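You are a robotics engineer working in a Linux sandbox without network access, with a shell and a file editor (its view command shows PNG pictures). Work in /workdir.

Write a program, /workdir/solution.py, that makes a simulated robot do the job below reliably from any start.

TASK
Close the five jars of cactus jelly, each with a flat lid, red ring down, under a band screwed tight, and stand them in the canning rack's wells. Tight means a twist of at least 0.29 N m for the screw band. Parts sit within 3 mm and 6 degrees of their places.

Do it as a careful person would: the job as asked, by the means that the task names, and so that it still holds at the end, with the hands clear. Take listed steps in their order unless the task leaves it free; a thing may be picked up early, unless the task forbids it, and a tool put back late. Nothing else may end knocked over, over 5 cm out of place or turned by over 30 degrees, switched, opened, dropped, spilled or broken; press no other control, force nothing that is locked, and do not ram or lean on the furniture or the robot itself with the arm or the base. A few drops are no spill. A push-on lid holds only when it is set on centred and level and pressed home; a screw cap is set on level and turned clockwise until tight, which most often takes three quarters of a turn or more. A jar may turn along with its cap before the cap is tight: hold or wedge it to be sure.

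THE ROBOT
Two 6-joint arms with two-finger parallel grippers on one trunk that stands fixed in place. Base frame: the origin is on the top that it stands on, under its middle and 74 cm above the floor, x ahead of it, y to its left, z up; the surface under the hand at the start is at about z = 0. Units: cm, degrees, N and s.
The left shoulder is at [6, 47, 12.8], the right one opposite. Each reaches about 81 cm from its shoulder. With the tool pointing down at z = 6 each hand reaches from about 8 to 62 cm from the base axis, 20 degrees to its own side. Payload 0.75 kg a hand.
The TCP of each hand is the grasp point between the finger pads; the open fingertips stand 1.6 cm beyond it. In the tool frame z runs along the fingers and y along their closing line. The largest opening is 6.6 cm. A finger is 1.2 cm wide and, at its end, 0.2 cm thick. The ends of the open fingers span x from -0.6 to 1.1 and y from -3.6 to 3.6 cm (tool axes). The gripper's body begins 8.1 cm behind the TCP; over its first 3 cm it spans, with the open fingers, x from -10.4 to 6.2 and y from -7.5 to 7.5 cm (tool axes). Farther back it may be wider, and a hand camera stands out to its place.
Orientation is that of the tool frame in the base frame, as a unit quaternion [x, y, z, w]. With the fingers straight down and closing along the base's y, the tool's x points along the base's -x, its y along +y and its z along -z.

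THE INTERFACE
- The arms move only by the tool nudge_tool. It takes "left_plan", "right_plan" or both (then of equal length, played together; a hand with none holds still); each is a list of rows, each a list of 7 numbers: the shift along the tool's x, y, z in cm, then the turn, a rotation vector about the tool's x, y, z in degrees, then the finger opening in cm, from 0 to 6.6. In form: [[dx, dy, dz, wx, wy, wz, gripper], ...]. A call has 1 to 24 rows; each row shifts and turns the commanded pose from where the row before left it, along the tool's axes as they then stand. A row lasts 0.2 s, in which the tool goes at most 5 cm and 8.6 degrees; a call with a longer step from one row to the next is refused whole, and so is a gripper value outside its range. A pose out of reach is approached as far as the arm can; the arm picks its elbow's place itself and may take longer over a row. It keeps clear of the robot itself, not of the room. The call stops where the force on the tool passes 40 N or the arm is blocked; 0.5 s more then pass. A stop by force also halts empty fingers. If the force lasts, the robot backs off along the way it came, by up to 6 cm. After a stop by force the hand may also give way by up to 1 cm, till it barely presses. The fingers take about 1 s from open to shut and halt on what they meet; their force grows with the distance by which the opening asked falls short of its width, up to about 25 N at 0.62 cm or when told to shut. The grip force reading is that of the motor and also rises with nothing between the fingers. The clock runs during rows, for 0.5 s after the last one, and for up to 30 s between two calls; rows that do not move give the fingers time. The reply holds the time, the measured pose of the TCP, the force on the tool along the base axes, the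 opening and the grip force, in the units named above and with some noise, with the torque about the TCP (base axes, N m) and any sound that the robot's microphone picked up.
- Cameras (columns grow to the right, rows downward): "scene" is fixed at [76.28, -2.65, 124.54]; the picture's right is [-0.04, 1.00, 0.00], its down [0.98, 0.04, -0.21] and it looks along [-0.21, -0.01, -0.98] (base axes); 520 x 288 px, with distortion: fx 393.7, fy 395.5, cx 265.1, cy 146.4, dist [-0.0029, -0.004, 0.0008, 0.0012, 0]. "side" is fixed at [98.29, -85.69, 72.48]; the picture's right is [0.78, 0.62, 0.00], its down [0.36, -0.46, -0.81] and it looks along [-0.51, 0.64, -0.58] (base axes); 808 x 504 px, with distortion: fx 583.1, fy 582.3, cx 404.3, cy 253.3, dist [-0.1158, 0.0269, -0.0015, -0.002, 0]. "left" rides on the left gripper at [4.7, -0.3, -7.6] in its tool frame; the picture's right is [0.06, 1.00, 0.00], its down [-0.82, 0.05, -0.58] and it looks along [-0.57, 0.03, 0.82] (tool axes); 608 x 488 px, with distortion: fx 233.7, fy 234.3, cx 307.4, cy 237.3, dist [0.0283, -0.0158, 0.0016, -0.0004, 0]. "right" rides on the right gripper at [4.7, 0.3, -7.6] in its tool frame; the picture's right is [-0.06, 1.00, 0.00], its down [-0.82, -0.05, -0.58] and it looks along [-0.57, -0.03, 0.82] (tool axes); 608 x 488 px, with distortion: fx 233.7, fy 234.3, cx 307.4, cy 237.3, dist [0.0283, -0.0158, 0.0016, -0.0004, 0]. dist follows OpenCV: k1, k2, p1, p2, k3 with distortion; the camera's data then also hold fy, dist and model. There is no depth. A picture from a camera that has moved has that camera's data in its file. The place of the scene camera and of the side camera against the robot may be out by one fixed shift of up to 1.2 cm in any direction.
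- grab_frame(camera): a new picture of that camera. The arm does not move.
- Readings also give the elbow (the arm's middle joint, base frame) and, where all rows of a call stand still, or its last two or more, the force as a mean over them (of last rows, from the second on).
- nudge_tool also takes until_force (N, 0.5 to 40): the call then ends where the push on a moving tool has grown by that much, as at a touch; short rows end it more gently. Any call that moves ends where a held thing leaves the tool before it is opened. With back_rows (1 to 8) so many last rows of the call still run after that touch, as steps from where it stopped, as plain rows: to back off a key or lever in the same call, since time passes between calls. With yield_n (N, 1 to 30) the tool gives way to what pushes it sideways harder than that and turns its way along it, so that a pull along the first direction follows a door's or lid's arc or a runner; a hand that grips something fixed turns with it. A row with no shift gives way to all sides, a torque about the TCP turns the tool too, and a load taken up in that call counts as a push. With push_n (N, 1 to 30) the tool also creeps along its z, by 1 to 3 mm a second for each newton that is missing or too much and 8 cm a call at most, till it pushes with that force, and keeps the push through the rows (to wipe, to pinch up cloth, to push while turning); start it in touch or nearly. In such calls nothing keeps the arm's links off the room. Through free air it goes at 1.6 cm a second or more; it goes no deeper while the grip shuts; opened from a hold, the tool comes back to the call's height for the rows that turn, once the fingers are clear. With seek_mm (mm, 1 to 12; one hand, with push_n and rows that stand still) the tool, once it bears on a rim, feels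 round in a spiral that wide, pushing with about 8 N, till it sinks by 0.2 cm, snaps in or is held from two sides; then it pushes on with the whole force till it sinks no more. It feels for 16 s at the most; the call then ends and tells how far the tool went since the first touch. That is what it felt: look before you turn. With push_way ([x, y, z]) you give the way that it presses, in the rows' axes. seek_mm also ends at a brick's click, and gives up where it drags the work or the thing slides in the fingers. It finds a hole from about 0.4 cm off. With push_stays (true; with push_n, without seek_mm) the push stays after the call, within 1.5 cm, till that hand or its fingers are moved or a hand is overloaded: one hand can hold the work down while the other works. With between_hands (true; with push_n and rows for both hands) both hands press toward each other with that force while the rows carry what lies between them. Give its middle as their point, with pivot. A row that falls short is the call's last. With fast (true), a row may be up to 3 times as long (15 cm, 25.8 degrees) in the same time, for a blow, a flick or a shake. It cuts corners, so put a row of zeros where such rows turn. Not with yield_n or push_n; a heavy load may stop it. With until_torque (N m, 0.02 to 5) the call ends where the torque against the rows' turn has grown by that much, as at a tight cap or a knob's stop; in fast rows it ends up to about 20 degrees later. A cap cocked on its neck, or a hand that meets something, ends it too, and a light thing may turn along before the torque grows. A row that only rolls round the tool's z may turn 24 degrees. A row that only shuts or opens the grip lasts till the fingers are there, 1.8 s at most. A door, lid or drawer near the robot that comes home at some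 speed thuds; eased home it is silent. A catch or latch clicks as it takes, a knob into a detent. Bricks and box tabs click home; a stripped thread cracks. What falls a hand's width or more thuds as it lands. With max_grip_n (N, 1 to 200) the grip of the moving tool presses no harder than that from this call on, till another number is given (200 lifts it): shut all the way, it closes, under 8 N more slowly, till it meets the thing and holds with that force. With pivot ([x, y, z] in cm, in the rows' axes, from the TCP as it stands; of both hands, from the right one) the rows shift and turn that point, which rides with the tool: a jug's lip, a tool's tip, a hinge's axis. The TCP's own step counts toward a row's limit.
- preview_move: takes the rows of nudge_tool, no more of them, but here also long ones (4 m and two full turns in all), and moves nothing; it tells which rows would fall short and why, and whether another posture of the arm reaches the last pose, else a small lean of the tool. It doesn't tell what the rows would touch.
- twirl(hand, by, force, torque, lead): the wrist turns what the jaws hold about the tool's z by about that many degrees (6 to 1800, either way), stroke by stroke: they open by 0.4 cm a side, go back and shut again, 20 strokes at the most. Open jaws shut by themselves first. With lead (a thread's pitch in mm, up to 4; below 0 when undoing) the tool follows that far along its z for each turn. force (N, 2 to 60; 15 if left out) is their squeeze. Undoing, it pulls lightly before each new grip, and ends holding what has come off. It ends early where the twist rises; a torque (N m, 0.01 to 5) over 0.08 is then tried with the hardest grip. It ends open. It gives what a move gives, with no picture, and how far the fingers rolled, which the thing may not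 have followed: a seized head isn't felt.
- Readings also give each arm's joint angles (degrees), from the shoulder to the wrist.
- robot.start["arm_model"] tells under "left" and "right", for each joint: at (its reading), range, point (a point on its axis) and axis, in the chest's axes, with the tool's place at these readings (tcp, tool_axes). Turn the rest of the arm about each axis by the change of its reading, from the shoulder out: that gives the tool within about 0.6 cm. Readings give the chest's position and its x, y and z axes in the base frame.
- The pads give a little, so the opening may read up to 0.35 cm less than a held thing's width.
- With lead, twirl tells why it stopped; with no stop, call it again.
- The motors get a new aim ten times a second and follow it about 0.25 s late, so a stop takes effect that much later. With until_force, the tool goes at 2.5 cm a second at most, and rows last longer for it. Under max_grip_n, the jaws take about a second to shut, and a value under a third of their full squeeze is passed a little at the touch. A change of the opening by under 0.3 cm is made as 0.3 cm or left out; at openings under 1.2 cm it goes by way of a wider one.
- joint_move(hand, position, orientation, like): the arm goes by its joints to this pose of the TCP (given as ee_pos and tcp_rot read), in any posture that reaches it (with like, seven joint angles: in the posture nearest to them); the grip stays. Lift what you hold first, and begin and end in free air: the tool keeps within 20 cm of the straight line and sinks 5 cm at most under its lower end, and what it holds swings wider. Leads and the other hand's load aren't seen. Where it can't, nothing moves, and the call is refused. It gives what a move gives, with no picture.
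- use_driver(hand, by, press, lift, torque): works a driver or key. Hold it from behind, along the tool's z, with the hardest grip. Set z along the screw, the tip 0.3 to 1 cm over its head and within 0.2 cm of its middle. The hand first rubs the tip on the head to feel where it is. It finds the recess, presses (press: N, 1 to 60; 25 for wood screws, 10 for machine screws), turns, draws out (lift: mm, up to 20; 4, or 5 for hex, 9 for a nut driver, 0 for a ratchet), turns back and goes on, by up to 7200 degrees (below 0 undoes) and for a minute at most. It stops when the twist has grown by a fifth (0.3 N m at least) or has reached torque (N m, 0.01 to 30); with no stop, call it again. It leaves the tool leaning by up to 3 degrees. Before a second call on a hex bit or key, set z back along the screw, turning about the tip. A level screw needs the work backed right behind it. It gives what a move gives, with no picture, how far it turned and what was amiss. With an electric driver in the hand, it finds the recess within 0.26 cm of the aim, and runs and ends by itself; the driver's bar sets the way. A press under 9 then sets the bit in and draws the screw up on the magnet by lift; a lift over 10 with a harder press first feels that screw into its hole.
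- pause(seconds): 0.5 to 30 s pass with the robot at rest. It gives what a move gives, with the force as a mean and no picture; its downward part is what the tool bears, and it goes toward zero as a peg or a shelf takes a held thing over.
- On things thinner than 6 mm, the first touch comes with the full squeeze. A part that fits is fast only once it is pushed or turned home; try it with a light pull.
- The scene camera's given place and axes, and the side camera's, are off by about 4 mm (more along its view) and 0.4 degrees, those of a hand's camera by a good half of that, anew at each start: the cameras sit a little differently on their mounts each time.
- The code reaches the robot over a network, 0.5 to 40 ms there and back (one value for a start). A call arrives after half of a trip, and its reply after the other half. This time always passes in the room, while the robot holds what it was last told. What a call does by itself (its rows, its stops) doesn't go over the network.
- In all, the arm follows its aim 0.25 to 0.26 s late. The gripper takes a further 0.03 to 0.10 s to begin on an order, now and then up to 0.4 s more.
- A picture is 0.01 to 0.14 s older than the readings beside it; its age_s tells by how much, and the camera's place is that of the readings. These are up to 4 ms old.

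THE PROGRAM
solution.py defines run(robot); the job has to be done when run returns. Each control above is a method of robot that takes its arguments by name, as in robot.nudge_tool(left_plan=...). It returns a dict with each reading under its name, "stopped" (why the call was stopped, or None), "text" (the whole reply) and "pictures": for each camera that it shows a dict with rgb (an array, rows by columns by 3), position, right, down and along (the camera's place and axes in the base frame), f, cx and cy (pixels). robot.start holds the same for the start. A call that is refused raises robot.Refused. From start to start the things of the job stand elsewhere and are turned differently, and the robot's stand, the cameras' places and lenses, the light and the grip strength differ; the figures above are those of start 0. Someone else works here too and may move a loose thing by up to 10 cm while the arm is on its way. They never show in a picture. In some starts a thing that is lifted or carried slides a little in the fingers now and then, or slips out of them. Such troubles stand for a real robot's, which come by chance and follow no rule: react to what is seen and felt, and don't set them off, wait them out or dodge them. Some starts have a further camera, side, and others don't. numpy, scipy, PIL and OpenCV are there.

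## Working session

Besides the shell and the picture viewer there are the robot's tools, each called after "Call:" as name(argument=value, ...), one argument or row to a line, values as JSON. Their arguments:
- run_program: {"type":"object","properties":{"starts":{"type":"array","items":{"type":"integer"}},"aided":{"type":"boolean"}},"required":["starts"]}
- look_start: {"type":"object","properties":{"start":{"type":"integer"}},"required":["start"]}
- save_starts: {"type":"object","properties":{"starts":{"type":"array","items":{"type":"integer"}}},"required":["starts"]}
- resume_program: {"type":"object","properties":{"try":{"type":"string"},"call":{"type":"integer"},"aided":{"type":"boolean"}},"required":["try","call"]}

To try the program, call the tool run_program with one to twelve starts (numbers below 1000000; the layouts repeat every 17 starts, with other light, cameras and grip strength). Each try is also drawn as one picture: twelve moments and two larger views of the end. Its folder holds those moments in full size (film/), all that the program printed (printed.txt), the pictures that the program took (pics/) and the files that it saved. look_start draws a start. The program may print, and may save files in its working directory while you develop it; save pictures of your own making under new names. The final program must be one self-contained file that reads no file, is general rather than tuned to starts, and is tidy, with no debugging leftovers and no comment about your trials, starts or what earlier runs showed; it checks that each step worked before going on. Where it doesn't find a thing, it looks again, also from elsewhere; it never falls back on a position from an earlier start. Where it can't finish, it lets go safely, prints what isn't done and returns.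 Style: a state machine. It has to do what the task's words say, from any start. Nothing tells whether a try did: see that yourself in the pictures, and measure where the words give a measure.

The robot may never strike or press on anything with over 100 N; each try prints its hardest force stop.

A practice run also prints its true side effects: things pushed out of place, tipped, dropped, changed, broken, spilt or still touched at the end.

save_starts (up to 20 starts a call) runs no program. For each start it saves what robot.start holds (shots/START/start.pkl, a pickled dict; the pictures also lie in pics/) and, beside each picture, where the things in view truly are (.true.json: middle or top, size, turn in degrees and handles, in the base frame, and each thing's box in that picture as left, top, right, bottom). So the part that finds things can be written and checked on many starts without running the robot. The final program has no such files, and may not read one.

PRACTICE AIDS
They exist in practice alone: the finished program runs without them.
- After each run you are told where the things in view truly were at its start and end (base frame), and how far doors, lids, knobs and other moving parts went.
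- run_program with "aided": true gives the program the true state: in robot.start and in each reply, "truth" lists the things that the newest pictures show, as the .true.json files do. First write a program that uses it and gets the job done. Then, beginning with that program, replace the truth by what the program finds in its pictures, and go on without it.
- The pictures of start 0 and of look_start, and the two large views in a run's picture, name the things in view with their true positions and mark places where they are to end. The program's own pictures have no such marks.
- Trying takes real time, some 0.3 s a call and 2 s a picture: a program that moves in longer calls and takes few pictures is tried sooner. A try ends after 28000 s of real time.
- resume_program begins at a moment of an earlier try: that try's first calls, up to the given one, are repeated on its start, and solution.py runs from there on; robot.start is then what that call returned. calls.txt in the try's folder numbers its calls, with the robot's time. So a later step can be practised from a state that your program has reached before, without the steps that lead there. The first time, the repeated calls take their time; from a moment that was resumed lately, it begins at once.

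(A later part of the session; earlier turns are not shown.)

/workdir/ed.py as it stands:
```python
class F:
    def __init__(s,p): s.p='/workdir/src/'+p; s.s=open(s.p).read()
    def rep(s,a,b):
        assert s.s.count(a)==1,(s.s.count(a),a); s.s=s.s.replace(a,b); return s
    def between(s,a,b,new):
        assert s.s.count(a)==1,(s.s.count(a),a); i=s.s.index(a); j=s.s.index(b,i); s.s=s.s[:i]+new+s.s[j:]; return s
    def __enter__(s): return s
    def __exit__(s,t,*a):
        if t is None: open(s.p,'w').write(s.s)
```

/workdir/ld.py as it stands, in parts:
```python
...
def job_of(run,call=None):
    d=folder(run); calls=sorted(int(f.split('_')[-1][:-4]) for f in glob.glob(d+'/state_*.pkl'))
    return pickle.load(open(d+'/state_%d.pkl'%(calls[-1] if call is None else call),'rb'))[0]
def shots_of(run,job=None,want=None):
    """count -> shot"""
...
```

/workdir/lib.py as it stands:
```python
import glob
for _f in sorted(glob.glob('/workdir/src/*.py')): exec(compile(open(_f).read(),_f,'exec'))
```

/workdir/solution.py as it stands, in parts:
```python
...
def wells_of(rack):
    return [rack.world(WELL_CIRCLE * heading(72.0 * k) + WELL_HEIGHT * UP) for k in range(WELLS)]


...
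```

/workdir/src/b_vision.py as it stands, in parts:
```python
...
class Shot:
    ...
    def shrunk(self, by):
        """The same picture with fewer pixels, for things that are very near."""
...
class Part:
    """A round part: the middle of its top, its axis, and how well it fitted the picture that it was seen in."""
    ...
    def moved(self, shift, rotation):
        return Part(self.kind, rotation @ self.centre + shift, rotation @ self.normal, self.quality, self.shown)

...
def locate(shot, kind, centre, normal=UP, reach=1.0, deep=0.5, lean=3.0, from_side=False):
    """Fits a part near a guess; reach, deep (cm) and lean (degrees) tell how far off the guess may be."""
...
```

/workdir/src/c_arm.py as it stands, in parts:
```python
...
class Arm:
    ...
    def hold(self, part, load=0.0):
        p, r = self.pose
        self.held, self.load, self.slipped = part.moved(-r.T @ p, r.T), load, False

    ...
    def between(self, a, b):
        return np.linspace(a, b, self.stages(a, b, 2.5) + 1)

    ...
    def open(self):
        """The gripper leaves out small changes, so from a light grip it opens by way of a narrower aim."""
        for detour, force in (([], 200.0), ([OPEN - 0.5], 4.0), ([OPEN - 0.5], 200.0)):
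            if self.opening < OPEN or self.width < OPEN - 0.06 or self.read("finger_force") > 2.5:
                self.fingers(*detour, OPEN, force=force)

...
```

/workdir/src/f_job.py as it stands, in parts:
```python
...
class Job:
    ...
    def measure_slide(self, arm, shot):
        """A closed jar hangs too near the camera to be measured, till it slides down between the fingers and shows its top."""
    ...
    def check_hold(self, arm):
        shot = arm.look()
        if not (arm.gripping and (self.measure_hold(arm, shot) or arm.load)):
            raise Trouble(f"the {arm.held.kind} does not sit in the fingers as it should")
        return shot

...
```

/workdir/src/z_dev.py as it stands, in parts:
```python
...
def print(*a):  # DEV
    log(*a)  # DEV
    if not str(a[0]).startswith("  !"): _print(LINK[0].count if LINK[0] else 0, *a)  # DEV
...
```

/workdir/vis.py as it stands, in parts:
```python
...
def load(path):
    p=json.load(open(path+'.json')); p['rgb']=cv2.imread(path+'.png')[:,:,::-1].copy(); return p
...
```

```bash
cd /workdir && sed -n 609,790p runs/128_start276/log.txt | cut -c1-240; grep -n "Band\|twist" runs/126_start276/printed.txt; ls runs/126_start276 | head
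```

```text
1170 == inspect_station t 1747 real 2140
1173 work shows band off 0.02 rise 0.94 lean 0.7
1173 top band [38.2  10.52 11.61] lean 0.7 q 0.69 1.00 | true [38.2, 10.6, 10.8] d [-0.01 -0.07 -0.02] tilt 0
1173 == tighten t 1750 real 2143
1177 band [-0.06 -0.04 -0.03] 0.7150537634408602
1186   roll -162  8 e [-0.    0.04  0.09] F [ 2.  -0.8 12.2] T [-0.14  0.16  0.  ] w 6.29 
1187   roll -162 18 e [-0.    0.06  0.09] F [-1.5  1.  16.9] T [-0.08  0.29 -0.01] w 6.29 
1188   roll -132 18 e [0.05 0.   0.06] F [ 3.6 -5.5 20. ] T [-0.18  0.1  -0.14] w 6.29 
1189   roll -102 18 e [ 0.   -0.05  0.04] F [ 0.6 -1.5 16.5] T [ 0.12  0.13 -0.08] w 6.32 
1190   roll  -72 18 e [-0.1  -0.09  0.02] F [ 1.1 -1.7 17.1] T [ 0.21 -0.03 -0.08] w 6.32 
1191   roll  -42 18 e [-0.18 -0.12 -0.02] F [-2.5  0.6 16.1] T [ 0.13 -0.14 -0.11] w 6.29 
1192   roll  -12 18 e [-0.27 -0.12 -0.07] F [ 0.9 -2.8 17.8] T [-0.15 -0.07 -0.04] w 6.27 
1193   roll   18 18 e [-0.41 -0.06 -0.12] F [-4.7  2.8 15.7] T [-0.28 -0.14 -0.07] w 6.27 
1194   roll   48 18 e [-0.33 -0.02 -0.15] F [-3.3  0.4 20. ] T [-0.23 -0.08 -0.09] w 6.27 
1195   roll   78 18 e [-0.31  0.   -0.18] F [-5.1  3.3 17.8] T [-0.34 -0.11 -0.09] w 6.27 
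1196   roll  108 18 e [-0.25  0.02 -0.22] F [-1.5 -1.2 22. ] T [-0.1  -0.11 -0.05] w 6.27 
1197   roll  138 18 e [-0.23  0.05 -0.31] F [-4.1  2.4 20.1] T [-0.26 -0.02 -0.09] w 6.27 
1198   roll  160 18 e [-0.2   0.03 -0.32] F [-4.   1.3 20.6] T [-0.1   0.12 -0.16] w 6.27 
1199   roll  160  0 e [ 0.37  0.12 -0.29] F [-5.1  5.5 -1.4] T [ 0.02 -0.09 -0.02] w 6.29 
1200 twists [] 0.12006693850501972 [0.08 0.28 0.  ]
1200 == inspect_station t 1794 real 2205
1204 work shows band off 0.28 rise 0.51 lean 0.2
1204 top band [38.01 10.73 11.18] lean 0.2 q 0.78 1.00 | true [38.1, 10.8, 10.4] d [-0.09 -0.07 -0.05] tilt 0
1204 == tighten t 1803 real 2213
1208 band [-0.04 -0.07  0.02] 0.7663043478260869
1214   roll -162  8 e [-0.06  0.02  0.05] F [ 2.  -3.1 13.9] T [-0.1  -0.05 -0.03] w 6.32 
1215   roll -162 18 e [-0.07  0.02  0.05] F [ 0.8 -2.1 18.2] T [-0.25  0.17 -0.02] w 6.32 
1216   roll -147 18 e [-0.02  0.08  0.01] F [ 2.6 -4.6 18.9] T [-0.19  0.07 -0.13] w 6.32 
1217   roll -132 18 e [-0.01  0.1   0.01] F [ 2.8 -3.1 17.9] T [-0.02  0.05 -0.16] w 6.32 
1218   roll -117 18 e [ 0.05  0.08 -0.04] F [ 2.3 -1.8 16.9] T [-0.08  0.01 -0.1 ] w 6.32 
1219   roll -102 18 e [ 0.05  0.09 -0.01] F [-0.9  2.6 16.6] T [ 0.01  0.06 -0.11] w 6.32 
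1220   roll  -87 18 e [ 0.04  0.09 -0.05] F [-0.6  0.4 15.8] T [ 0.1  -0.02 -0.08] w 6.29 
1221   roll  -72 18 e [ 0.04  0.1  -0.05] F [-1.4  0.9 16.2] T [ 0.15  0.04 -0.12] w 6.29 
1222   roll  -57 18 e [ 0.04  0.06 -0.08] F [-0.8  1.9 16.2] T [-0.11 -0.09 -0.06] w 6.29 
1223   roll  -42 18 e [ 0.03  0.01 -0.08] F [-1.4  2.2 16.2] T [-0.18 -0.15 -0.08] w 6.27 
1224   roll  -27 18 e [-0.08 -0.02 -0.12] F [ 0.2 -2.1 17.9] T [-0.22  0.12 -0.11] w 6.27 
1225   roll  -12 18 e [-0.16  0.04 -0.15] F [-1.6 -0.4 18. ] T [-0.38  0.02 -0.11] w 6.27 
1226   roll    3 18 e [-0.2   0.33 -0.14] F [-1.9  1.6 20.5] T [-0.33  0.25 -0.22] w 6.29 
1227   roll   18 18 e [ 0.18  0.63 -0.16] F [-6.7  8.7 18.6] T [-0.3  -0.07 -0.21] w 6.29 
1228   roll   18  0 e [ 0.24 -0.16  0.18] F [-4.8  6.3 -2.4] T [-0.07 -0.02 -0.09] w 6.29 
1229 twists [] 0.12006693850501972 [0.08 0.28 0.  ]
1229 == inspect_station t 1840 real 2269
1232 work shows band off 0.63 rise 0.39 lean 0.7
1232 top band [38.   11.36 11.06] lean 0.7 q 0.73 1.00 | true [38.1, 11.5, 10.2] d [-0.1  -0.15  0.03] tilt 0
1232 == tighten t 1844 real 2272
1235 band [-0.   -0.06 -0.06] 0.7297297297297297
1241   roll -162  8 e [0.01 0.07 0.09] F [-3.   1.9  9. ] T [-0.12  0.23  0.03] w 6.29 
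1242   roll -162 18 e [0.02 0.06 0.08] F [ 4.1 -3.2 20. ] T [-0.36  0.05 -0.01] w 6.29 
1243   roll -147 18 e [-0.05  0.11  0.05] F [ 1.4 -4.1 19.6] T [ 0.06 -0.02 -0.26] w 6.29 
1244   roll -137 28 e [0.03 0.41 0.05] F [-2.5  3.8 30. ] T [ 0.27  0.15 -0.34] w 6.27 
1245   roll -127 28 e [0.21 0.67 0.05] F [-3.9  5.9 28.9] T [ 0.25  0.15 -0.21] w 6.27 
1246   roll -127  0 e [ 0.13 -0.25  0.4 ] F [-6.2  5.5 -2.5] T [ 0.1   0.01 -0.06] w 6.29 
1247 twists [0.14 0.22] 0.12006693850501972 [0.08 0.28 0.  ]
1247 == inspect_station t 1867 real 2301
1251 work shows band off 0.04 rise 0.38 lean 0.6
1251 top band [38.04 11.38 11.05] lean 0.6 q 0.74 1.00 | true [38.1, 11.5, 10.2] d [-0.06 -0.13  0.02] tilt 0
1251 == tighten t 1876 real 2308
1254 band [-0.03 -0.07 -0.05] 0.745945945945946
1259   roll -162  8 e [-0.03  0.06  0.05] F [ 2.9 -2.1 14.4] T [-0.3  -0.02  0.05] w 6.29 
1260   roll -162 18 e [-0.04  0.09  0.05] F [-0.9  1.3 17.7] T [-0.17  0.29  0.04] w 6.29 
1261   roll -152 28 e [-0.1   0.14  0.05] F [ 2.8 -2.8 31.9] T [-0.13  0.11 -0.35] w 6.29 
1262   roll -142 28 e [-0.09  0.21  0.04] F [-1.8  1.6 29.9] T [-0.05  0.19 -0.4 ] w 6.29 
1263   roll -132 28 e [-0.01  0.39  0.04] F [-2.1  2.1 33.2] T [ 0.18  0.05 -0.3 ] w 6.27 
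1264   roll -122 28 e [0.14 0.56 0.05] F [-8.5 10.  27.2] T [ 0.41  0.19 -0.36] w 6.27 
1265   roll -112 28 e [0.4  0.71 0.04] F [-6.2 10.3 27.2] T [ 0.37  0.13 -0.29] w 6.29 
1266   roll -112  0 e [-0.26 -0.39  0.22] F [-6.2  5.2 -2.9] T [ 0.02 -0.03 -0.07] w 6.29 
1267 twists [0.14 0.22 0.23 0.28 0.18 0.24 0.17] 0.12006693850501972 [0.08 0.28 0.  ]
1267 == inspect_station t 1902 real 2343
1270 work shows band off 0.04 rise 0.38 lean 0.8
1270 top band [38.07 11.39 11.05] lean 0.8 q 0.78 1.00 | true [38.2, 11.5, 10.2] d [-0.13 -0.12  0.02] tilt 0
1270 == tighten t 1907 real 2348
1274 band [-0.01 -0.06 -0.05] 0.7608695652173914
1281   roll -162  8 e [-0.02  0.08 -0.16] F [-0.9  1.9  7.4] T [-0.07  0.23  0.02] w 4.58 
1282   roll -162 18 e [-0.01  0.09 -0.17] F [ 0.2 -0.1 19.2] T [-0.2   0.24  0.04] w 4.58 
1283   roll -159 28 e [-0.01  0.06 -0.18] F [ 0.2 -0.5 29.8] T [-0.24  0.18 -0.28] w 4.58 
1284   roll -156 28 e [-0.03  0.05 -0.18] F [ 0.6  0.5 30.1] T [-0.14  0.2  -0.32] w 4.58 
1286   roll -150 28 e [ 0.02  0.2  -0.13] F [-5.4  5.1 25.4] T [ 0.45  0.22 -0.33] w 5.20 
1287   roll -144 28 e [0.27 0.04 0.04] F [ 1.8 -0.9 30.8] T [-0.47  0.11 -0.25] w 5.85 
1289   roll -144  0 e [0.02 0.13 0.05] F [-1.4  2.6 -0.6] T [0.11 0.06 0.04] w 4.63 
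1290 twists wedged [0.14 0.22 0.23 0.28 0.18 0.24 0.17 0.21 0.13] 0.12006693850501972 [0.08 0.28 0.  ]
1290 == inspect_station t 1941 real 2399
1294 work shows band off 0.20 rise 0.38 lean 0.7
1294 top band [37.89 11.47 11.04] lean 0.7 q 0.74 1.00 | true [38.0, 11.6, 10.2] d [-0.11 -0.14  0.01] tilt 0
1294 == tighten t 1950 real 2406
1298 band [-0.05 -0.05 -0.04] 0.7513513513513513
1307   roll -162  8 e [-0.13  0.16  0.05] F [ 1.5 -2.6 15.2] T [-0.12 -0.11 -0.15] w 6.29 
1308   roll -162 18 e [-0.15  0.17  0.05] F [-1.7  2.9 17.3] T [-0.12  0.27  0.04] w 6.29 
1309   roll -152 28 e [-0.16  0.22  0.04] F [-5.4  6.6 26.7] T [-0.06  0.33 -0.42] w 6.29 
1310   roll -142 28 e [-0.08  0.41  0.04] F [-5.6  5.3 30.7] T [ 0.45  0.24 -0.34] w 6.27 
1311   roll -132 28 e [0.08 0.6  0.04] F [-3.7  7.  31.5] T [ 0.15  0.01 -0.28] w 6.29 
1312   roll -122 28 e [0.37 0.71 0.05] F [-7.2 11.7 28.6] T [ 0.34  0.23 -0.29] w 6.29 
1313   roll -122  0 e [-0.2  -0.28  0.11] F [-3.9  4.6 -2.2] T [ 0.06 -0.03 -0.08] w 6.29 
1314 twists [0.14 0.22 0.23 0.28 0.18 0.24 0.17 0.21 0.13 0.3  0.22 0.16 0.17] 0.12006693850501972 [0.08 0.28 0.  ]
1314 == inspect_station t 1978 real 2439
1318 work shows band off 0.08 rise 0.39 lean 0.7
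1318 top band [37.96 11.51 11.06] lean 0.7 q 0.74 1.00 | true [38.0, 11.6, 10.2] d [-0.04 -0.1   0.03] tilt 0
1318 == tighten t 1986 real 2445
1322 band [-0.03 -0.07 -0.03] 0.7650273224043715
1327   roll -162  8 e [-0.1   0.1   0.01] F [ 5.  -5.4 13.5] T [-0.38 -0.08 -0.13] w 4.60 
1328   roll -162 18 e [-0.32  0.16 -0.04] F [-0.7  0.3 17.2] T [-0.26  0.17 -0.09] w 4.60 
1329   roll -159 28 e [-0.06  0.04 -0.19] F [ 2.7 -2.  28.5] T [ 0.06  0.17 -0.1 ] w 4.55 
1330   roll -156 28 e [-0.05  0.09 -0.2 ] F [-3.2  2.2 28.3] T [ 0.18  0.27 -0.34] w 4.52 
1333   roll -156  0 e [ 0.14  0.1  -0.16] F [0.2 0.2 0.3] T [-0.08 -0.07  0.06] w 4.60 
1334 twists wedged [0.14 0.22 0.23 0.28 0.18 0.24 0.17 0.21 0.13 0.3  0.22 0.16 0.17] 0.12006693850501972 [0.08 0.28 0.  ]
1334 == inspect_station t 2016 real 2486
1338 work shows band off 0.07 rise 0.40 lean 0.7
1338 top band [37.9  11.48 11.07] lean 0.7 q 0.77 1.00 | true [38.0, 11.6, 10.2] d [-0.11 -0.13  0.04] tilt 0
1338 == tighten t 2024 real 2493
1341 band [-0.05 -0.08 -0.05] 0.75
1350   roll -162  8 e [-0.09  0.09  0.04] F [ 2.6 -3.3 15.6] T [-0.16 -0.08 -0.03] w 6.29 
1351   roll -162 18 e [-0.1   0.11  0.03] F [ 1.1 -1.7 19.1] T [-0.27  0.04  0.04] w 6.29 
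1352   roll -152 28 e [-0.17  0.11  0.02] F [-5.   4.9 25.9] T [ 0.11  0.35 -0.34] w 6.32 
1353   roll -142 28 e [-0.12  0.04  0.03] F [-0.6 -0.5 32.3] T [-0.    0.04 -0.37] w 6.29 
1354   roll -132 28 e [-0.08  0.27  0.  ] F [-1.9  1.8 31.9] T [ 0.2   0.04 -0.33] w 6.37 
1355   roll -122 28 e [0.09 0.43 0.01] F [-6.9  8.3 28.4] T [ 0.25  0.21 -0.4 ] w 6.29 
1356   roll -112 28 e [0.22 0.42 0.02] F [-6.4  9.2 27.7] T [ 0.15  0.17 -0.37] w 6.29 
1357   roll -102 28 e [0.13 0.28 0.02] F [-5.8  7.4 28.8] T [-0.15  0.2  -0.36] w 6.29 
1358   roll  -92 28 e [0.11 0.22 0.01] F [-7.2  9.  26.6] T [ 0.39  0.15 -0.33] w 6.29 
1359   roll  -82 28 e [0.2  0.26 0.01] F [-5.7  8.5 27.9] T [ 0.32  0.17 -0.38] w 6.32 
1360   roll  -72 28 e [-0.02  0.1   0.  ] F [-7.4  9.8 28.8] T [ 0.05  0.1  -0.37] w 6.32 
1361   roll  -62 28 e [-0.26 -0.06  0.01] F [-8.   9.  30.9] T [-0.08  0.18 -0.43] w 6.32 
1362   roll  -62  0 e [ 0.05 -0.46  0.31] F [-4.3  4.5 -1.1] T [ 0.03 -0.   -0.06] w 6.29 
1363 twists [0.14 0.22 0.23 0.28 0.18 0.24 0.17 0.21 0.13 0.3  0.22 0.16 0.17 0.22 0.25 0.21 0.28 0.25 0.24 0.21 0.26 0.25 0.31] 0.12006693850501972 [0.08 0.28 0.  ]
1363 == inspect_station t 2061 real 2543
1366 work shows band off 0.04 rise 0.40 lean 0.5
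1366 top band [37.91 11.44 11.06] lean 0.5 q 0.78 1.00 | true [38.0, 11.6, 10.2] d [-0.09 -0.16  0.03] tilt 0
1366 == tighten t 2066 real 2547
1370 band [-0.02 -0.06 -0.05] 0.7391304347826086
1376   roll -162  8 e [-0.04  0.14 -0.16] F [ 0.7 -0.6  8.9] T [ 0.06  0.02 -0.06] w 4.60 
1377   roll -162 18 e [-0.05  0.14 -0.16] F [ 0.8 -0.4 15.9] T [ 0.07  0.25 -0.05] w 4.60 
1378   roll -159 28 e [-0.03  0.14 -0.17] F [-3.2  2.5 24.9] T [-0.07  0.36 -0.3 ] w 4.58 
1379   roll -156 28 e [-0.01  0.13 -0.17] F [-2.7  2.8 26.2] T [-0.13  0.32 -0.31] w 4.58 
1382   roll -156  0 e [-0.14 -0.04  0.04] F [-3.5  2.6 -1.8] T [-0.02  0.   -0.03] w 4.55 
1383 twists wedged [0.14 0.22 0.23 0.28 0.18 0.24 0.17 0.21 0.13 0.3  0.22 0.16 0.17 0.22 0.25 0.21 0.28 0.25 0.24 0.21 0.26 0.25 0.31] 0.12006693850501972 [0.08 0.28 0.  ]
1383 == inspect_station t 2094 real 2586
1387 work shows band off 0.06 rise 0.42 lean 0.7
1387 top band [37.87 11.48 11.08] lean 0.7 q 0.76 1.00 | true [38.0, 11.6, 10.2] d [-0.14 -0.13  0.05] tilt 0
1387 == tighten t 2103 real 2593
1390 band [-0.   -0.05 -0.08] 0.7526881720430108
1399   roll -162  8 e [-0.11  0.06  0.06] F [ 1.  -1.4 14.2] T [ 0.05 -0.1  -0.15] w 6.27 
1400   roll -162 18 e [-0.1   0.06  0.05] F [-2.8  3.4 16.8] T [-0.08  0.24  0.06] w 6.27 
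1401   roll -152 28 e [-0.03  0.17  0.04] F [-1.4  1.4 28.7] T [ 0.02  0.02 -0.35] w 6.24 
1402   roll -142 28 e [0.13 0.4  0.04] F [-2.3  3.1 30.1] T [ 0.03  0.13 -0.4 ] w 6.24 
1403   roll -132 28 e [0.18 0.34 0.05] F [-1.9  4.4 27. ] T [-0.03  0.12 -0.36] w 6.27 
1404   roll -122 28 e [0.16 0.26 0.03] F [-3.4  5.8 27. ] T [-0.08  0.28 -0.37] w 6.27 
1405   roll -112 28 e [0.1  0.16 0.05] F [-2.7  5.4 26.7] T [ 0.05  0.2  -0.39] w 6.27 
1406   roll -102 28 e [0.05 0.15 0.05] F [-4.7  6.2 26.1] T [ 0.22  0.16 -0.36] w 6.27 
1407   roll  -92 28 e [0.04 0.13 0.04] F [-5.9  8.4 27.3] T [ 0.12  0.09 -0.4 ] w 6.27 
1408   roll  -82 28 e [0.1  0.15 0.03] F [-6.2  9.4 26.9] T [ 0.22  0.09 -0.37] w 6.27 
1409   roll  -72 28 e [-0.05  0.04  0.03] F [-4.   6.3 28.2] T [ 0.08  0.08 -0.42] w 6.29 
1410   roll  -62 28 e [-0.16 -0.01  0.04] F [-2.5  3.8 30.4] T [-0.21  0.25 -0.39] w 6.27 
1411   roll  -62  0 e [-0.12 -0.52  0.48] F [-5.6  6.3 -2. ] T [ 0.07 -0.07 -0.04] w 6.27 
1412 twists [0.14 0.22 0.23 0.28 0.18 0.24 0.17 0.21 0.13 0.3  0.22 0.16 0.17 0.22 0.25 0.21 0.28 0.25 0.24 0.21 0.26 0.25 0.31 0.23 0.28 0.24 0.25 0.27 0.24 0.28 0.25 0.3  0.27] 0.12006693850501972 [0.08 0.28 0.  ]
1412 == inspect_station t 2140 real 2644
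1415 work shows band off 0.03 rise 0.41 lean 0.7
1415 top band [37.9  11.49 11.07] lean 0.7 q 0.74 1.00 | true [38.0, 11.6, 10.2] d [-0.1  -0.12  0.04] tilt 0
1415 == tighten t 2145 real 2648
1418 band [-0.03 -0.09 -0.04] 0.7431693989071039
1425   roll -162  8 e [-0.03  0.12 -0.18] F [ 2.3 -3.4 11.3] T [-0.08 -0.02 -0.04] w 4.55 
1426   roll -162 18 e [-0.05  0.13 -0.18] F [ 5.6 -4.2 19.2] T [-0.16  0.02 -0.03] w 4.55 
1427   roll -159 28 e [-0.07  0.14 -0.2 ] F [-2.4  3.2 24.3] T [-0.03  0.38 -0.23] w 4.55 
1428   roll -156 28 e [-0.07  0.15 -0.21] F [-2.7  2.8 28.9] T [-0.07  0.22 -0.36] w 4.55 
1431   roll -156  0 e [-0.09  0.03 -0.  ] F [-1.   1.9  1.5] T [-0.17 -0.15  0.05] w 4.63 
1432 twists wedged [0.14 0.22 0.23 0.28 0.18 0.24 0.17 0.21 0.13 0.3  0.22 0.16 0.17 0.22 0.25 0.21 0.28 0.25 0.24 0.21 0.26 0.25 0.31 0.23 0.28 0.24 0.25 0.27 0.24 0.28 0.25 0.3  0.27] 0.12006693850501972 [0.08 0.28 0.  ]
1432 == inspect_station t 2172 real 2682
1436 work shows band off 0.03 rise 0.39 lean 0.6
1436 top band [37.87 11.49 11.06] lean 0.6 q 0.74 1.00 | true [37.9, 11.6, 10.2] d [-0.03 -0.12  0.03] tilt 0
1436 == tighten t 2181 real 2689
1440 band [-0.05 -0.09 -0.04] 0.7405405405405405
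1449   roll -162  8 e [0.05 0.1  0.04] F [ 0.9 -0.9 10. ] T [-0.13  0.13 -0.06] w 6.29 
1450   roll -162 18 e [0.04 0.11 0.03] F [ 1.6 -1.  16.9] T [-0.18  0.27 -0.01] w 6.29 
1451   roll -152 28 e [-0.05  0.28  0.01] F [-1.8  1.2 30. ] T [ 0.03  0.23 -0.41] w 6.29 
1452   roll -142 28 e [-0.01  0.3   0.02] F [-0.7  1.9 29.5] T [-0.06  0.08 -0.38] w 6.29 
1453   roll -132 28 e [0.1  0.61 0.03] F [-6.6  8.  25.8] T [ 0.39  0.29 -0.31] w 6.29 
1454   roll -122 28 e [0.13 0.4  0.03] F [-4.2  5.8 27.5] T [-0.15  0.16 -0.36] w 6.32 
1455   roll -112 28 e [0.28 0.35 0.03] F [-4.7  8.6 27.3] T [ 0.28  0.27 -0.36] w 6.29 
1456   roll -102 28 e [0.25 0.24 0.01] F [-3.6  5.1 25.9] T [ 0.13  0.22 -0.36] w 6.29 
1457   roll  -92 28 e [0.17 0.17 0.02] F [-3.4  5.2 27. ] T [ 0.1   0.19 -0.36] w 6.32 
1458   roll  -82 28 e [0.05 0.06 0.02] F [-5.9  8.5 25.4] T [ 0.27  0.07 -0.38] w 6.29 
1459   roll  -72 28 e [-0.01  0.03  0.01] F [ 2.6 -1.9 32.1] T [-0.24  0.15 -0.47] w 6.29 
1460   roll  -62 28 e [-0.16 -0.04  0.02] F [-3.9  4.4 28. ] T [ 0.01  0.07 -0.41] w 6.29 
1461   roll  -62  0 e [-0.17 -0.5   0.3 ] F [-3.9  4.4 -2.2] T [ 0.09 -0.04 -0.03] w 6.29 
1:Band 1 has taken a twist of 0.37 N m.
2:Band 2 has taken a twist of 0.34 N m.
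3:Band 3 has taken a twist of 0.35 N m.
4:Band 4 has taken a twist of 0.34 N m.
5:Band 5 has taken a twist of 0.38 N m.
calls.txt
film
film.png
pics
printed.txt
solution.py
```

```bash
cd /workdir && grep -n "class Feel\|class Stroke\|class WedgedStroke" src/*.py; awk '/^class Feel/,0' src/c_arm.py | head -260
```

```text
src/f_job.py:1261:class Feel:
src/f_job.py:1278:class Stroke:
src/f_job.py:1350:class WedgedStroke(Stroke):
```

```bash
cd /workdir && for r in runs/126_start2*/ runs/114_start2*/; do echo "$(basename $r): $(grep -o 'twist of [0-9.]*' $r/printed.txt | cut -d' ' -f3 | tr '\n' ' ') | $(grep -c Trouble $r/printed.txt) troubles, $(wc -l < $r/calls.txt) calls | $(grep -v 'twist of\|Trouble' $r/printed.txt | head -2 | tr '\n' ' ' | cut -c1-140)"; done
```

```text
126_start266: 0.45 0.41 0.44 0.37 0.38  | 6 troubles, 1266 calls | All jars stand closed in the rack. 
126_start267: 0.38 0.42 0.37 0.43 0.39  | 0 troubles, 1075 calls | All jars stand closed in the rack. 
126_start268: 0.43 0.41 0.41 0.39 0.42  | 0 troubles, 1122 calls | All jars stand closed in the rack. 
126_start269: 0.38 0.46 0.42 0.42 0.42  | 0 troubles, 1176 calls | All jars stand closed in the rack. 
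126_start270: 0.48 0.44 0.51 0.45 0.45  | 0 troubles, 1233 calls | All jars stand closed in the rack. 
126_start271: 0.40 0.42 0.42 0.37 0.41  | 1 troubles, 1195 calls | All jars stand closed in the rack. 
126_start272: 0.42 0.39  | 11 troubles, 838 calls | Not done: 4 of the jars do not stand closed in the rack. 
126_start273: 0.47 0.42 0.41 0.47 0.45  | 0 troubles, 1161 calls | All jars stand closed in the rack. 
126_start274: 0.38 0.44 0.43 0.39 0.38  | 0 troubles, 1053 calls | All jars stand closed in the rack. 
126_start275: 0.42 0.48 0.38 0.38 0.46  | 1 troubles, 1142 calls | All jars stand closed in the rack. 
126_start276: 0.37 0.34 0.35 0.34 0.38  | 1 troubles, 1648 calls | All jars stand closed in the rack. 
126_start277: 0.45 0.40 0.43 0.43 0.42  | 1 troubles, 1257 calls | All jars stand closed in the rack. 
114_start254: 0.41 0.40 0.44 0.40 0.44  | 1 troubles, 1146 calls | All jars stand closed in the rack. 
114_start255: 0.42 0.40 0.46 0.38 0.38  | 0 troubles, 1194 calls | All jars stand closed in the rack. 
114_start256: 0.39 0.39 0.45 0.37 0.39  | 2 troubles, 1156 calls | All jars stand closed in the rack. 
114_start257: 0.46 0.41 0.39 0.38 0.42  | 0 troubles, 1062 calls | All jars stand closed in the rack. 
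114_start258: 0.40 0.45 0.40 0.44 0.41  | 1 troubles, 1243 calls | All jars stand closed in the rack. 
114_start259: 0.43 0.43 0.38 0.35 0.38  | 0 troubles, 1253 calls | All jars stand closed in the rack. 
114_start260:  | 9 troubles, 424 calls | Not done: 5 of the jars do not stand closed in the rack. 
114_start261: 0.47 0.45 0.38 0.39 0.43  | 1 troubles, 1165 calls | All jars stand closed in the rack. 
114_start262: 0.38 0.40 0.39 0.44 0.42  | 1 troubles, 1254 calls | All jars stand closed in the rack. 
114_start263: 0.37 0.39 0.40 0.42 0.37  | 2 troubles, 1156 calls | All jars stand closed in the rack. 
114_start264: 0.45 0.38 0.43 0.41 0.40  | 0 troubles, 1115 calls | All jars stand closed in the rack. 
114_start265: 0.43 0.39 0.43 0.43 0.42  | 11 troubles, 1512 calls | All jars stand closed in the rack. 
```

```bash
cd /workdir && sed -n 1228,1410p src/f_job.py
```

```text
            if arm.held and arm.held.kind not in ("lid", "band"):
                self.work = self.work or Work(arm.carried.centre)
                arm.load = JAR_WEIGHT
                return partial(self.bring_jar, arm, self.setbacks > 2)
        if self.left.held and (given_up or self.setbacks > 3):
            return self.put_aside
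        if given_up:
            return self.finish
        if self.station is None:
            return self.survey
        return self.next_step if self.work and (self.work.lost or self.work.tight) else self.take_stock

    def take_stock(self):
        if self.work:
            self.work.top = self.top_of_work(self.make_way_for(self.left))[0].kind
        for arm in self.arms:
            self.search(arm)
        return self.next_step

    def finish(self):
        if self.left.held:
            self.put_aside()
        for arm in (self.busy, *self.arms):
            arm.park()
        return self.report

    def report(self):
        undone = WELLS - len(self.stowed)
        print(f"Not done: {undone} of the jars do not stand closed in the rack." if undone else "All jars stand closed in the rack.")
        if self.slack_bands:
            print(f"Not done: {self.slack_bands} of the bands did not reach the twist that counts as tight.")


class Feel:
    """What turning loose bands has shown: the twist that friction takes, and how far a band's axis is from where it is seen."""

    def __init__(self):
        self.twists, self.offset = [], np.zeros(3)

    @property
    def free_twist(self):
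        return np.median(self.twists or 0.15)

    def find_axis(self, misses):
        """Fingertips that stand off a band's middle are carried round its axis. The misses are given by the roll."""
        circle = np.c_[np.ones(len(misses)), np.exp(-1j * RADIAN * np.array(list(misses)))]
        axis = np.linalg.lstsq(circle, np.array(list(misses.values())) @ [1, 1j, 0], rcond=None)[0][0]
        self.offset = np.clip(self.offset + [axis.real, axis.imag, 0], -0.3, 0.3)


class Stroke:
    """Turns a band by friction: the open fingertips press on its flange while the wrist rolls."""

    POINT, OPENING, DEPTH = np.array([0.2, 0.0, TIP_Z]), 6.25, 0.0
    FIRST, LAST, LIGHT, FIRM = -162.0, 160.0, 18.0, 28.0

    def __init__(self, arm, band, jar, feel, stride):
        self.arm, self.jar, self.feel, self.centre, self.yaw = arm, jar, feel, band.centre, arm.facing(band.centre)
        self.roll, self.stride, self.force, self.lopsided = self.FIRST, stride, 0.0, 0.0
        self.shift, self.tilt, self.miss = np.zeros((3, 3))

    @property
    def going(self):
        """Whether the fingertips are still in their place and the band can do with more."""
        return self.roll < self.LAST and size(self.miss[:2]) < 0.65 and twist_of(self.jar.twists) < TIGHT + 0.08

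    def command(self, roll, force):
        arm, r = self.arm, to_matrix(self.tilt) @ attitude(self.yaw, 0.0, roll)
        near = arm.q + np.eye(6)[5] * (self.roll - roll) * np.sign(arm.model.axes[5, 2])
        q = arm.model.solve(self.centre + self.shift - r @ self.POINT, r, near, self.POINT)[0]
        return q + arm.lead(q, np.array([0, 1, 1, 0, 0, 0]) * min(force / 4, 1), force)

    def step(self, by, force):
        """Rolls on, then trims the pose by what is felt. Gives the twist against the roll."""
        arm, count = self.arm, max(2, int(abs(by) / 8) + 1)
        commands = [self.command(self.roll + by * k / count, self.force + (force - self.force) * k / count) for k in range(1, count + 1)]
        arm.send(commands + commands[-1:] * 3)
        self.roll, self.force = self.roll + by, force
        (p, r), torque = arm.pose, arm.read("ft_torque")
        self.miss, self.lopsided = p + r @ self.POINT - self.centre, torque @ r[:, 0]
        self.tilt += 0.3 * r[:, 0] * self.lopsided
        self.shift = np.r_[self.shift[:2] - 0.3 * self.miss[:2], self.miss[2]]
        log("  roll %4d %2d" % (self.roll, force), "e", self.miss, "F", arm.read("contact_force"), "T", torque @ r, "w %.2f" % arm.width, angles(self))  # DEV
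        return -float(torque @ r[:, 2])

    def press(self):
        arm, r = self.arm, attitude(self.yaw, 0.0, self.FIRST)
        arm.travel(self.POINT, self.centre + 3 * UP, r, exact=0.15)
        band = locate(arm.look(), "band", self.centre, UP, 1.0, 0.5, 3.0)
        log("band", band.centre - self.centre, band.quality)  # DEV
        if not seen_well(band):
            raise Trouble("the band is not where it was")
        self.centre = band.centre + self.feel.offset
        arm.fingers(self.OPENING)
        arm.put(self.POINT, self.centre + 0.6 * UP, step=0.8, exact=0.06)
        arm.put(self.POINT, self.centre - self.DEPTH * UP, step=0.2, learn=False)
        self.jar.strokes += 1
        self.step(0, 8.0)
        self.step(0, self.LIGHT)

    def lift(self):
        self.step(0, 0.0)
        self.arm.put(self.POINT, self.centre + 3 * UP, attitude(self.yaw, 0.0, self.roll), step=1.0)

    def turn(self):
        """Where the band is stiff, the hand goes on in short steps and presses harder."""
        twists, feel, first = self.jar.twists, self.feel, self.jar.strokes == 1
        misses, firm_steps, most = {}, 2 * bool(twists), len(twists) + 10
        while self.going and len(twists) < most:
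            twist = self.step(min(10 if firm_steps else self.stride, self.LAST - self.roll), self.FIRM if firm_steps else self.LIGHT)
            firm_steps = max(firm_steps - 1, 0)
            if first and self.roll < self.FIRST + 130:
                feel.twists.append(twist)
            elif twist > feel.free_twist + 0.12:
                twists.append(twist - feel.free_twist)
                firm_steps = 2
            if not twists:
                misses[self.roll] = self.miss
        if first and len(misses) > 4:
            feel.find_axis(misses)


class WedgedStroke(Stroke):
    """The fingertips press on the lid, inside the flange, and are spread against the flange's edge."""

    POINT, OPENING, DEPTH = PAD, 4.6, 0.2

    def turn(self):
        for count in range(10):
            self.step(3, self.FIRM)
            if count and abs(self.lopsided) < 0.35:
                self.arm.fingers(6.0)
                while self.going and self.roll < self.FIRST + 100 and self.arm.width < 5.3:
                    self.jar.twists.append(self.step(6, self.FIRM) - self.feel.free_twist)
                self.arm.fingers(self.OPENING)
                break


def run(robot):
    job = Job(robot)
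    job.run(job.survey)
```

```bash
cd /workdir && cat ld.py; python - <<'E'
from ed import F
with F('f_job.py') as f:
    f.between('    def measure_slide(self, arm, shot):','    def check_hold(self, arm):','''    def measure_slide(self, arm, shot):
        """A closed jar hangs too near the camera to be measured, till it has slid far down the fingers and shows its top."""
        shot, jar = shot.shrunk(4), arm.carried
        tops = [Part("band", jar.centre - down * jar.normal, jar.normal) for down in (2.1, 2.8, 3.5, 4.2)]
        for reach in (0.8, 0.5):
            tops = [locate(shot, "band", top.centre, top.normal, reach, reach, 8.0) for top in tops]
        log("slide", ["%.1f %.0f q %.2f %.2f" % ((jar.centre - top.centre) @ jar.normal, top.lean, top.quality, top.shown) for top in tops], arm.width)  # DEV
        tops = [top for top in tops if (jar.centre - top.centre) @ jar.normal > 2.2 and min(top.quality, top.shown) > 0.6 and top.lean < 15]
        if tops:
            top = max(tops, key=lambda top: top.quality)
            arm.hold(Part(jar.kind, top.centre, top.normal), arm.load)
        return bool(tops)

''')
E
sed -n 346,366p src/f_job.py; grep -n "def look" -A28 src/c_arm.py
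```

```text
from lib import *; import builtins; print=builtins.print
import glob,json,os
def folder(run): return '/workdir/runs/'+run if os.path.isdir('/workdir/runs/'+run) else sorted(glob.glob('/workdir/runs/%s*'%run))[0]
def job_of(run,call=None):
    d=folder(run); calls=sorted(int(f.split('_')[-1][:-4]) for f in glob.glob(d+'/state_*.pkl'))
    return pickle.load(open(d+'/state_%d.pkl'%(calls[-1] if call is None else call),'rb'))[0]
def shots_of(run,job=None,want=None):
    """count -> shot"""
    d=folder(run); out={}
    pics=[f for f in sorted(glob.glob(d+'/pics/*.png'),key=lambda f:int(os.path.basename(f).split('_')[0])) if not os.path.basename(f).startswith('000_')]
    grabs=[int(l.split()[0]) for l in open(d+'/calls.txt') if 'grab_frame' in l][-len(pics):]
    by=dict(zip([g-int(os.environ.get("OFF",0)) for g in grabs],pics))
    for count,hand,origin,axes,tool,q,width,focal,middle,dist,held in pickle.load(open(d+'/shots.pkl','rb')):
        if count not in by or want and not want(count,held): continue
        f=by[count]; assert hand in f,(f,hand)
        sh=Shot(dict(rgb=cv2.imread(f)[...,::-1],position=origin,right=axes[0],down=axes[1],along=axes[2],f=focal[0],fy=focal[1],cx=middle[0],cy=middle[1],dist=dist))
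        sh.tool,sh.q,sh.hand,sh.width,sh.file=tool,q,hand,width,f; sh.held=held and Part(*held)
        sh.hide_fingers(*tool,width)
        if job: getattr(job,hand).place(sh)
        out[count]=sh
    return out
def canvas(sh,zoom=1): return cv2.resize(np.ascontiguousarray(sh.image[...,::-1]).astype(np.uint8),None,fx=zoom,fy=zoom,interpolation=cv2.INTER_CUBIC)
def dots(im,sh,pts,zoom=1,col=(0,255,0)):
    for p in (sh.project(pts)+.5)*zoom-.5:
        if np.abs(p).max()<5000: cv2.circle(im,(int(p[0]*16),int(p[1]*16)),20,col,-1,8,4)
def sheet(ims,cols,name='w/a.png'):
    H=max(i.shape[0] for i in ims);W=max(i.shape[1] for i in ims)
    out=np.zeros((H*((len(ims)+cols-1)//cols),W*cols,3),np.uint8)
    for k,i in enumerate(ims): out[k//cols*H:k//cols*H+i.shape[0],k%cols*W:k%cols*W+i.shape[1]]=i
    cv2.imwrite('/workdir/'+name,out)
        return bool(fits)

    def measure_slide(self, arm, shot):
        """A closed jar hangs too near the camera to be measured, till it has slid far down the fingers and shows its top."""
        shot, jar = shot.shrunk(4), arm.carried
        tops = [Part("band", jar.centre - down * jar.normal, jar.normal) for down in (2.1, 2.8, 3.5, 4.2)]
        for reach in (0.8, 0.5):
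            tops = [locate(shot, "band", top.centre, top.normal, reach, reach, 8.0) for top in tops]
        log("slide", ["%.1f %.0f q %.2f %.2f" % ((jar.centre - top.centre) @ jar.normal, top.lean, top.quality, top.shown) for top in tops], arm.width)  # DEV
        tops = [top for top in tops if (jar.centre - top.centre) @ jar.normal > 2.2 and min(top.quality, top.shown) > 0.6 and top.lean < 15]
        if tops:
            top = max(tops, key=lambda top: top.quality)
            arm.hold(Part(jar.kind, top.centre, top.normal), arm.load)
        return bool(tops)

    def check_hold(self, arm):
        shot = arm.look()
        if not (arm.gripping and (self.measure_hold(arm, shot) or arm.load)):
            raise Trouble(f"the {arm.held.kind} does not sit in the fingers as it should")
        return shot

465:    def look(self, study_fingers=False):
466-        """A picture of the hand camera, placed in the true frame."""
467-        shot = Shot(self.link.call("grab_frame", camera=self.hand)["pictures"][self.hand])
468-        p, r = self.model.chain(self.q)[:2]
469-        shot.move(-r.T @ p, r.T)
470-        shot.q = self.q
471-        if study_fingers:
472-            self.camera_errors.append(camera_error(shot, *finger_edges(self.width), (14, 9, 5, 3, 2)))
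473-        best = sorted(self.camera_errors, key=lambda error: -error[2])[:5]
474-        shot.origin = shot.origin + (np.median([error[0] for error in best], 0) if best else 0)
475-        shot.hide_fingers(np.zeros(3), np.eye(3), self.width)
476-        shot.tool = np.zeros(3), np.eye(3)
477-        self.place(shot)
478-        keep(self, shot)  # DEV
479-        return shot
480-
481-    def place(self, shot):
482-        """Puts a shot where the newest calibration has it."""
483-        (p0, r0), (p, r) = shot.tool, self.model.true_chain(shot.q)[:2]
484-        shot.move(p - r @ r0.T @ p0, r @ r0.T)
485-        shot.tool = p, r
486-
487-    def note(self, shot, key, place, seen):
488-        p, r = shot.tool
489-        self.model.sightings.append((tuple(shot.q), key, place, (shot.origin - p) @ r, (seen.centre - p) @ r, seen.normal @ r))
```

```bash
cd /workdir && cat > w/sl.py <<'E'
from ld import *
for run in ('128_start272','128_start276'):
    job=job_of(run)
    for c,sh in shots_of(run,job,lambda c,h: h and h[0]=='closed jar').items():
        jar=sh.held.moved(*sh.tool); sm=sh.shrunk(4)
        tops=[Part('band',jar.centre-d*jar.normal,jar.normal) for d in (2.1,2.8,3.5,4.2)]
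        for reach in (0.8,0.5): tops=[locate(sm,'band',t.centre,t.normal,reach,reach,8.0) for t in tops]
        print(run,c,sh.hand,' | '.join("%.1f %2.0f q %.2f %.2f"%((jar.centre-t.centre)@jar.normal,t.lean,t.quality,t.shown) for t in tops))
E
PYTHONPATH=/workdir:$PYTHONPATH python w/sl.py; sed -n 545,560p runs/126_start272/calls.txt | cut -c1-150; ls runs/128_start272/ | grep state | tr '\n' ' '; grep -n "==" runs/128_start272/log.txt | tail -22
```

```text
128_start272 283 left 1.5  0 q 0.56 0.59 | 1.1  3 q 0.68 0.48 | 3.3 11 q 0.35 0.79 | 5.2 11 q 0.24 0.74
128_start272 322 right 1.4  2 q 0.35 0.56 | 1.4  2 q 0.44 0.55 | 3.6  6 q 0.22 0.77 | 3.8  2 q 0.25 0.70
128_start272 545 left 1.4  4 q 0.58 0.58 | 1.7  2 q 0.57 0.61 | 3.6  3 q 0.37 0.78 | 5.6  2 q 0.18 0.62
128_start272 582 right 1.2  6 q 0.00 0.00 | 3.5  5 q 0.29 0.73 | 3.2  7 q 0.23 0.73 | 3.7  3 q 0.27 0.75
128_start272 786 left 1.7  1 q 0.54 0.57 | 1.8  3 q 0.54 0.53 | 1.9  5 q 0.40 0.62 | 4.1  3 q 0.27 0.71
128_start272 985 left 1.3  1 q 0.59 0.49 | 2.2  5 q 0.40 0.63 | 2.2  5 q 0.40 0.63 | 6.3 11 q 0.30 0.89
128_start276 356 left 1.4  2 q 0.53 0.64 | 1.5  4 q 0.38 0.46 | 4.4  9 q 0.29 0.85 | 4.4  3 q 0.26 0.77
128_start276 394 right 3.0  3 q 0.32 0.77 | 3.0  7 q 0.20 0.73 | 3.2  2 q 0.22 0.77 | 3.0  6 q 0.19 0.74
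128_start276 627 left 1.0  3 q 0.54 0.65 | 3.4  6 q 0.29 0.75 | 4.0  1 q 0.23 0.82 | 3.9  1 q 0.23 0.81
128_start276 671 right 3.5  6 q 0.22 0.80 | 3.8  4 q 0.20 0.83 | 3.1  2 q 0.21 0.73 | 3.3  6 q 0.20 0.76
128_start276 1023 left 1.6  1 q 0.39 0.56 | 1.6  1 q 0.48 0.54 | 4.4  4 q 0.23 0.86 | 4.7  8 q 0.26 0.85
128_start276 1059 right 2.9  4 q 0.29 0.75 | 3.1  3 q 0.21 0.73 | 3.1  1 q 0.23 0.73 | 3.3  2 q 0.29 0.76
128_start276 1493 left 1.7  1 q 0.47 0.57 | 1.7  5 q 0.25 0.56 | 4.0  1 q 0.21 0.66 | 4.3  3 q 0.21 0.86
128_start276 1509 left 2.0  7 q 0.29 0.86 | 2.7  2 q 0.25 0.86 | 2.6  2 q 0.24 0.87 | 4.5  7 q 0.33 0.71
128_start276 1524 left 2.2  5 q 0.25 0.89 | 2.6  1 q 0.23 0.85 | 2.8  3 q 0.27 0.86 | 5.3  4 q 0.31 0.69
128_start276 1538 left 2.3  7 q 0.25 0.90 | 2.6  2 q 0.24 0.86 | 2.7  2 q 0.25 0.86 | 5.3  4 q 0.31 0.69
128_start276 1553 left 2.2 10 q 0.30 0.86 | 2.3  7 q 0.25 0.90 | 2.9  2 q 0.26 0.86 | 5.4  7 q 0.31 0.69
128_start276 1567 left 2.4  8 q 0.26 0.90 | 2.9  1 q 0.28 0.87 | 2.9  1 q 0.28 0.86 | 5.1 10 q 0.32 0.66
128_start276 1579 left 3.3 17 q 0.35 0.82 | 3.2 10 q 0.28 0.86 | 3.4  9 q 0.26 0.82 | 3.9  6 q 0.29 0.87
128_start276 1594 left 2.8  4 q 0.28 0.80 | 3.1  8 q 0.27 0.88 | 3.2  2 q 0.26 0.83 | 3.1  4 q 0.26 0.81
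128_start276 1607 left 2.8  8 q 0.27 0.82 | 2.8  9 q 0.27 0.83 | 3.0  4 q 0.24 0.81 | 3.0  3 q 0.24 0.82
128_start276 1619 left 2.7  7 q 0.28 0.83 | 2.7  7 q 0.28 0.83 | 2.7  1 q 0.28 0.77 | 2.7  3 q 0.31 0.77
128_start276 1631 left 2.7  7 q 0.28 0.82 | 2.7  7 q 0.28 0.82 | 2.9  4 q 0.30 0.79 | 2.7  3 q 0.29 0.77
128_start276 1643 left 2.6  8 q 0.27 0.78 | 2.7  6 q 0.27 0.82 | 3.0  4 q 0.27 0.80 | 2.7  1 q 0.28 0.78
545 840.1 s nudge_tool
546 843.5 s nudge_tool
547 846.9 s nudge_tool
548 848.6 s nudge_tool
549 849.4 s nudge_tool
550 853.1 s nudge_tool
551 855.5 s nudge_tool
552 859.3 s nudge_tool
553 860.2 s nudge_tool
554 862.4 s nudge_tool
555 865.8 s nudge_tool
556 865.8 s grab_frame
557 868.7 s nudge_tool
558 868.8 s grab_frame
559 878.3 s nudge_tool
560 880.5 s nudge_tool
state_0.pkl state_1003.pkl state_1006.pkl state_1024.pkl state_1041.pkl state_1059.pkl state_1073.pkl state_1076.pkl state_1090.pkl state_1106.pkl state_1109.pkl state_1121.pkl state_1137.pkl state_1140.pkl state_116.pkl state_1167.pkl state_1171.pkl state_131.pkl state_134.pkl state_150.pkl state_153.pkl state_166.pkl state_179.pkl state_182.pkl state_209.pkl state_213.pkl state_240.pkl state_243.pkl state_262.pkl state_266.pkl state_268.pkl state_281.pkl state_298.pkl state_301.pkl state_320.pkl state_337.pkl state_341.pkl state_359.pkl state_372.pkl state_375.pkl state_393.pkl state_409.pkl state_412.pkl state_420.pkl state_436.pkl state_439.pkl state_465.pkl state_469.pkl state_496.pkl state_499.pkl state_520.pkl state_524.pkl state_526.pkl state_542.pkl state_558.pkl state_56.pkl state_560.pkl state_580.pkl state_593.pkl state_597.pkl state_620.pkl state_63.pkl state_640.pkl state_643.pkl state_65.pkl state_657.pkl state_672.pkl state_675.pkl state_68.pkl state_687.pkl state_69.pkl state_703.pkl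 state_706.pkl state_731.pkl state_735.pkl state_76.pkl state_763.pkl state_766.pkl state_768.pkl state_782.pkl state_800.pkl state_804.pkl state_824.pkl state_844.pkl state_847.pkl state_85.pkl state_857.pkl state_871.pkl state_874.pkl state_882.pkl state_900.pkl state_903.pkl state_929.pkl state_933.pkl state_961.pkl state_964.pkl state_966.pkl state_98.pkl state_983.pkl state_999.pkl 495:964 == inspect_closed_jar t 1460 real 1747
499:966 == take_closed_jar t 1461 real 1751
504:983 == stow t 1484 real 1777
509:999 == inspect_closed_jar t 1505 real 1813
513:1003 == next_step t 1513 real 1822
514:1003 == stand_up t 1513 real 1822
516:1006 == raise_by_neck t 1518 real 1826
528:1024 == bring_jar t 1546 real 1852
533:1041 == next_step t 1574 real 1881
534:1041 == take_jar t 1574 real 1881
540:1059 == bring_jar t 1596 real 1900
544:1073 == next_step t 1624 real 1935
545:1073 == inspect_station t 1624 real 1935
548:1076 == take_lid t 1633 real 1942
553:1090 == set_lid t 1649 real 1958
559:1106 == inspect_station t 1669 real 1983
562:1109 == take_band t 1672 real 1987
566:1121 == set_band t 1686 real 2000
575:1137 == inspect_station t 1704 real 2020
578:1140 == tighten t 1707 real 2023
595:1167 == inspect_station t 1751 real 2071
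598:1171 == tighten t 1761 real 2078
```

```bash
cd /workdir && sed -n 500,562p runs/126_start272/calls.txt | awk '{printf "%s:%s:%s ", $1,$2,substr($4,1,5)}'; echo; python - <<'E'
from ld import *
for c in (542,):
    job,state=pickle.load(open('runs/128_start272/state_%d.pkl'%c,'rb'))
    print(state.func.__name__, state.args[0].hand, state.args[1:], wells_of(job.room.rack), job.stowed.keys(), job.left.pose, job.link.count)
E
grep -n "def restart" -A14 src/c_arm.py; cat runs/127_start272/solution.py | head -40
```

```text
500:773.3:nudge 501:777.2:nudge 502:777.3:grab_ 503:778.6:nudge 504:779.9:nudge 505:780.6:nudge 506:781.4:nudge 507:782.1:nudge 508:782.9:nudge 509:784.4:nudge 510:786.0:nudge 511:787.5:nudge 512:789.0:nudge 513:790.6:nudge 514:792.1:nudge 515:793.7:nudge 516:795.2:nudge 517:796.8:nudge 518:798.3:nudge 519:799.9:nudge 520:801.4:nudge 521:803.0:nudge 522:804.5:nudge 523:806.0:nudge 524:807.6:nudge 525:809.1:nudge 526:810.5:nudge 527:812.1:nudge 528:814.5:nudge 529:814.5:grab_ 530:816.2:nudge 531:816.2:grab_ 532:822.9:nudge 533:822.9:grab_ 534:826.5:nudge 535:827.2:nudge 536:828.0:nudge 537:828.0:grab_ 538:829.8:nudge 539:829.9:grab_ 540:831.6:nudge 541:832.3:nudge 542:834.7:nudge 543:836.8:nudge 544:837.8:nudge 545:840.1:nudge 546:843.5:nudge 547:846.9:nudge 548:848.6:nudge 549:849.4:nudge 550:853.1:nudge 551:855.5:nudge 552:859.3:nudge 553:860.2:nudge 554:862.4:nudge 555:865.8:nudge 556:865.8:grab_ 557:868.7:nudge 558:868.8:grab_ 559:878.3:nudge 560:880.5:nudge 561:881.2:nudge 562:882.0:nudge 
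stow left (3, 32.0) [array([52.42, -8.73,  3.65]), array([52.06,  1.06,  3.65]), array([42.65,  3.74,  3.65]), array([37.18, -4.39,  3.65]), array([ 43.22, -12.09,   3.65])] dict_keys([0]) (array([38.75, 14.15, 11.7 ]), array([[-0.6 ,  0.71,  0.37],
       [ 0.6 ,  0.71, -0.37],
       [-0.52,  0.  , -0.85]])) 542
191:    def restart(self):
192-        """After a stop the robot's command is where the tool stands."""
193-        self.command, self.bias, self.aim, self.anchor = self.model.chain(self.q)[:2], np.zeros(6), self.pose, PAD
194-
195-    def facing(self, p):
196-        return bearing(np.asarray(p) - self.shoulder)
197-
198-    def play(self, rows, **options):
199-        for first in range(0, len(rows), 24):
200-            plan = [[float(v) for v in row] for row in rows[first:first + 24]]
201-            reply = self.link.call("nudge_tool", **{self.hand + "_plan": plan}, **options)
202-            self.astray = self.astray or any("out of reach" in name for name in reply)
203-            if any("out of reach" in name for name in reply): print("  !", self.link.count, [v for k, v in reply.items() if "reach" in k])  # DEV
204-            if reply["stopped"]: print("  ! stop", self.link.count, [l for l in reply["text"].split("\n") if l.startswith(self.hand + "_") and l[len(self.hand) + 1] in "ecg" or ":" not in l[:22]], len(plan))  # DEV
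205-            if reply["stopped"]:
def run(robot):
    r = robot.start
    print({k: v for k, v in r.items() if k.startswith(("left_", "right_")) or k in ("t", "stopped")})
    for cam in ("left", "right", "scene", "side"):
        try:
            q = robot.grab_frame(camera=cam)
        except Exception as e:
            print(cam, e); continue
        if cam != "right":
            for t in q.get("truth") or []:
                if t["centre"][2] > 5 or "rack" in t["name"]: print(cam, {k: v for k, v in t.items() if k in ("name", "centre", "tilt", "yaw")})
```

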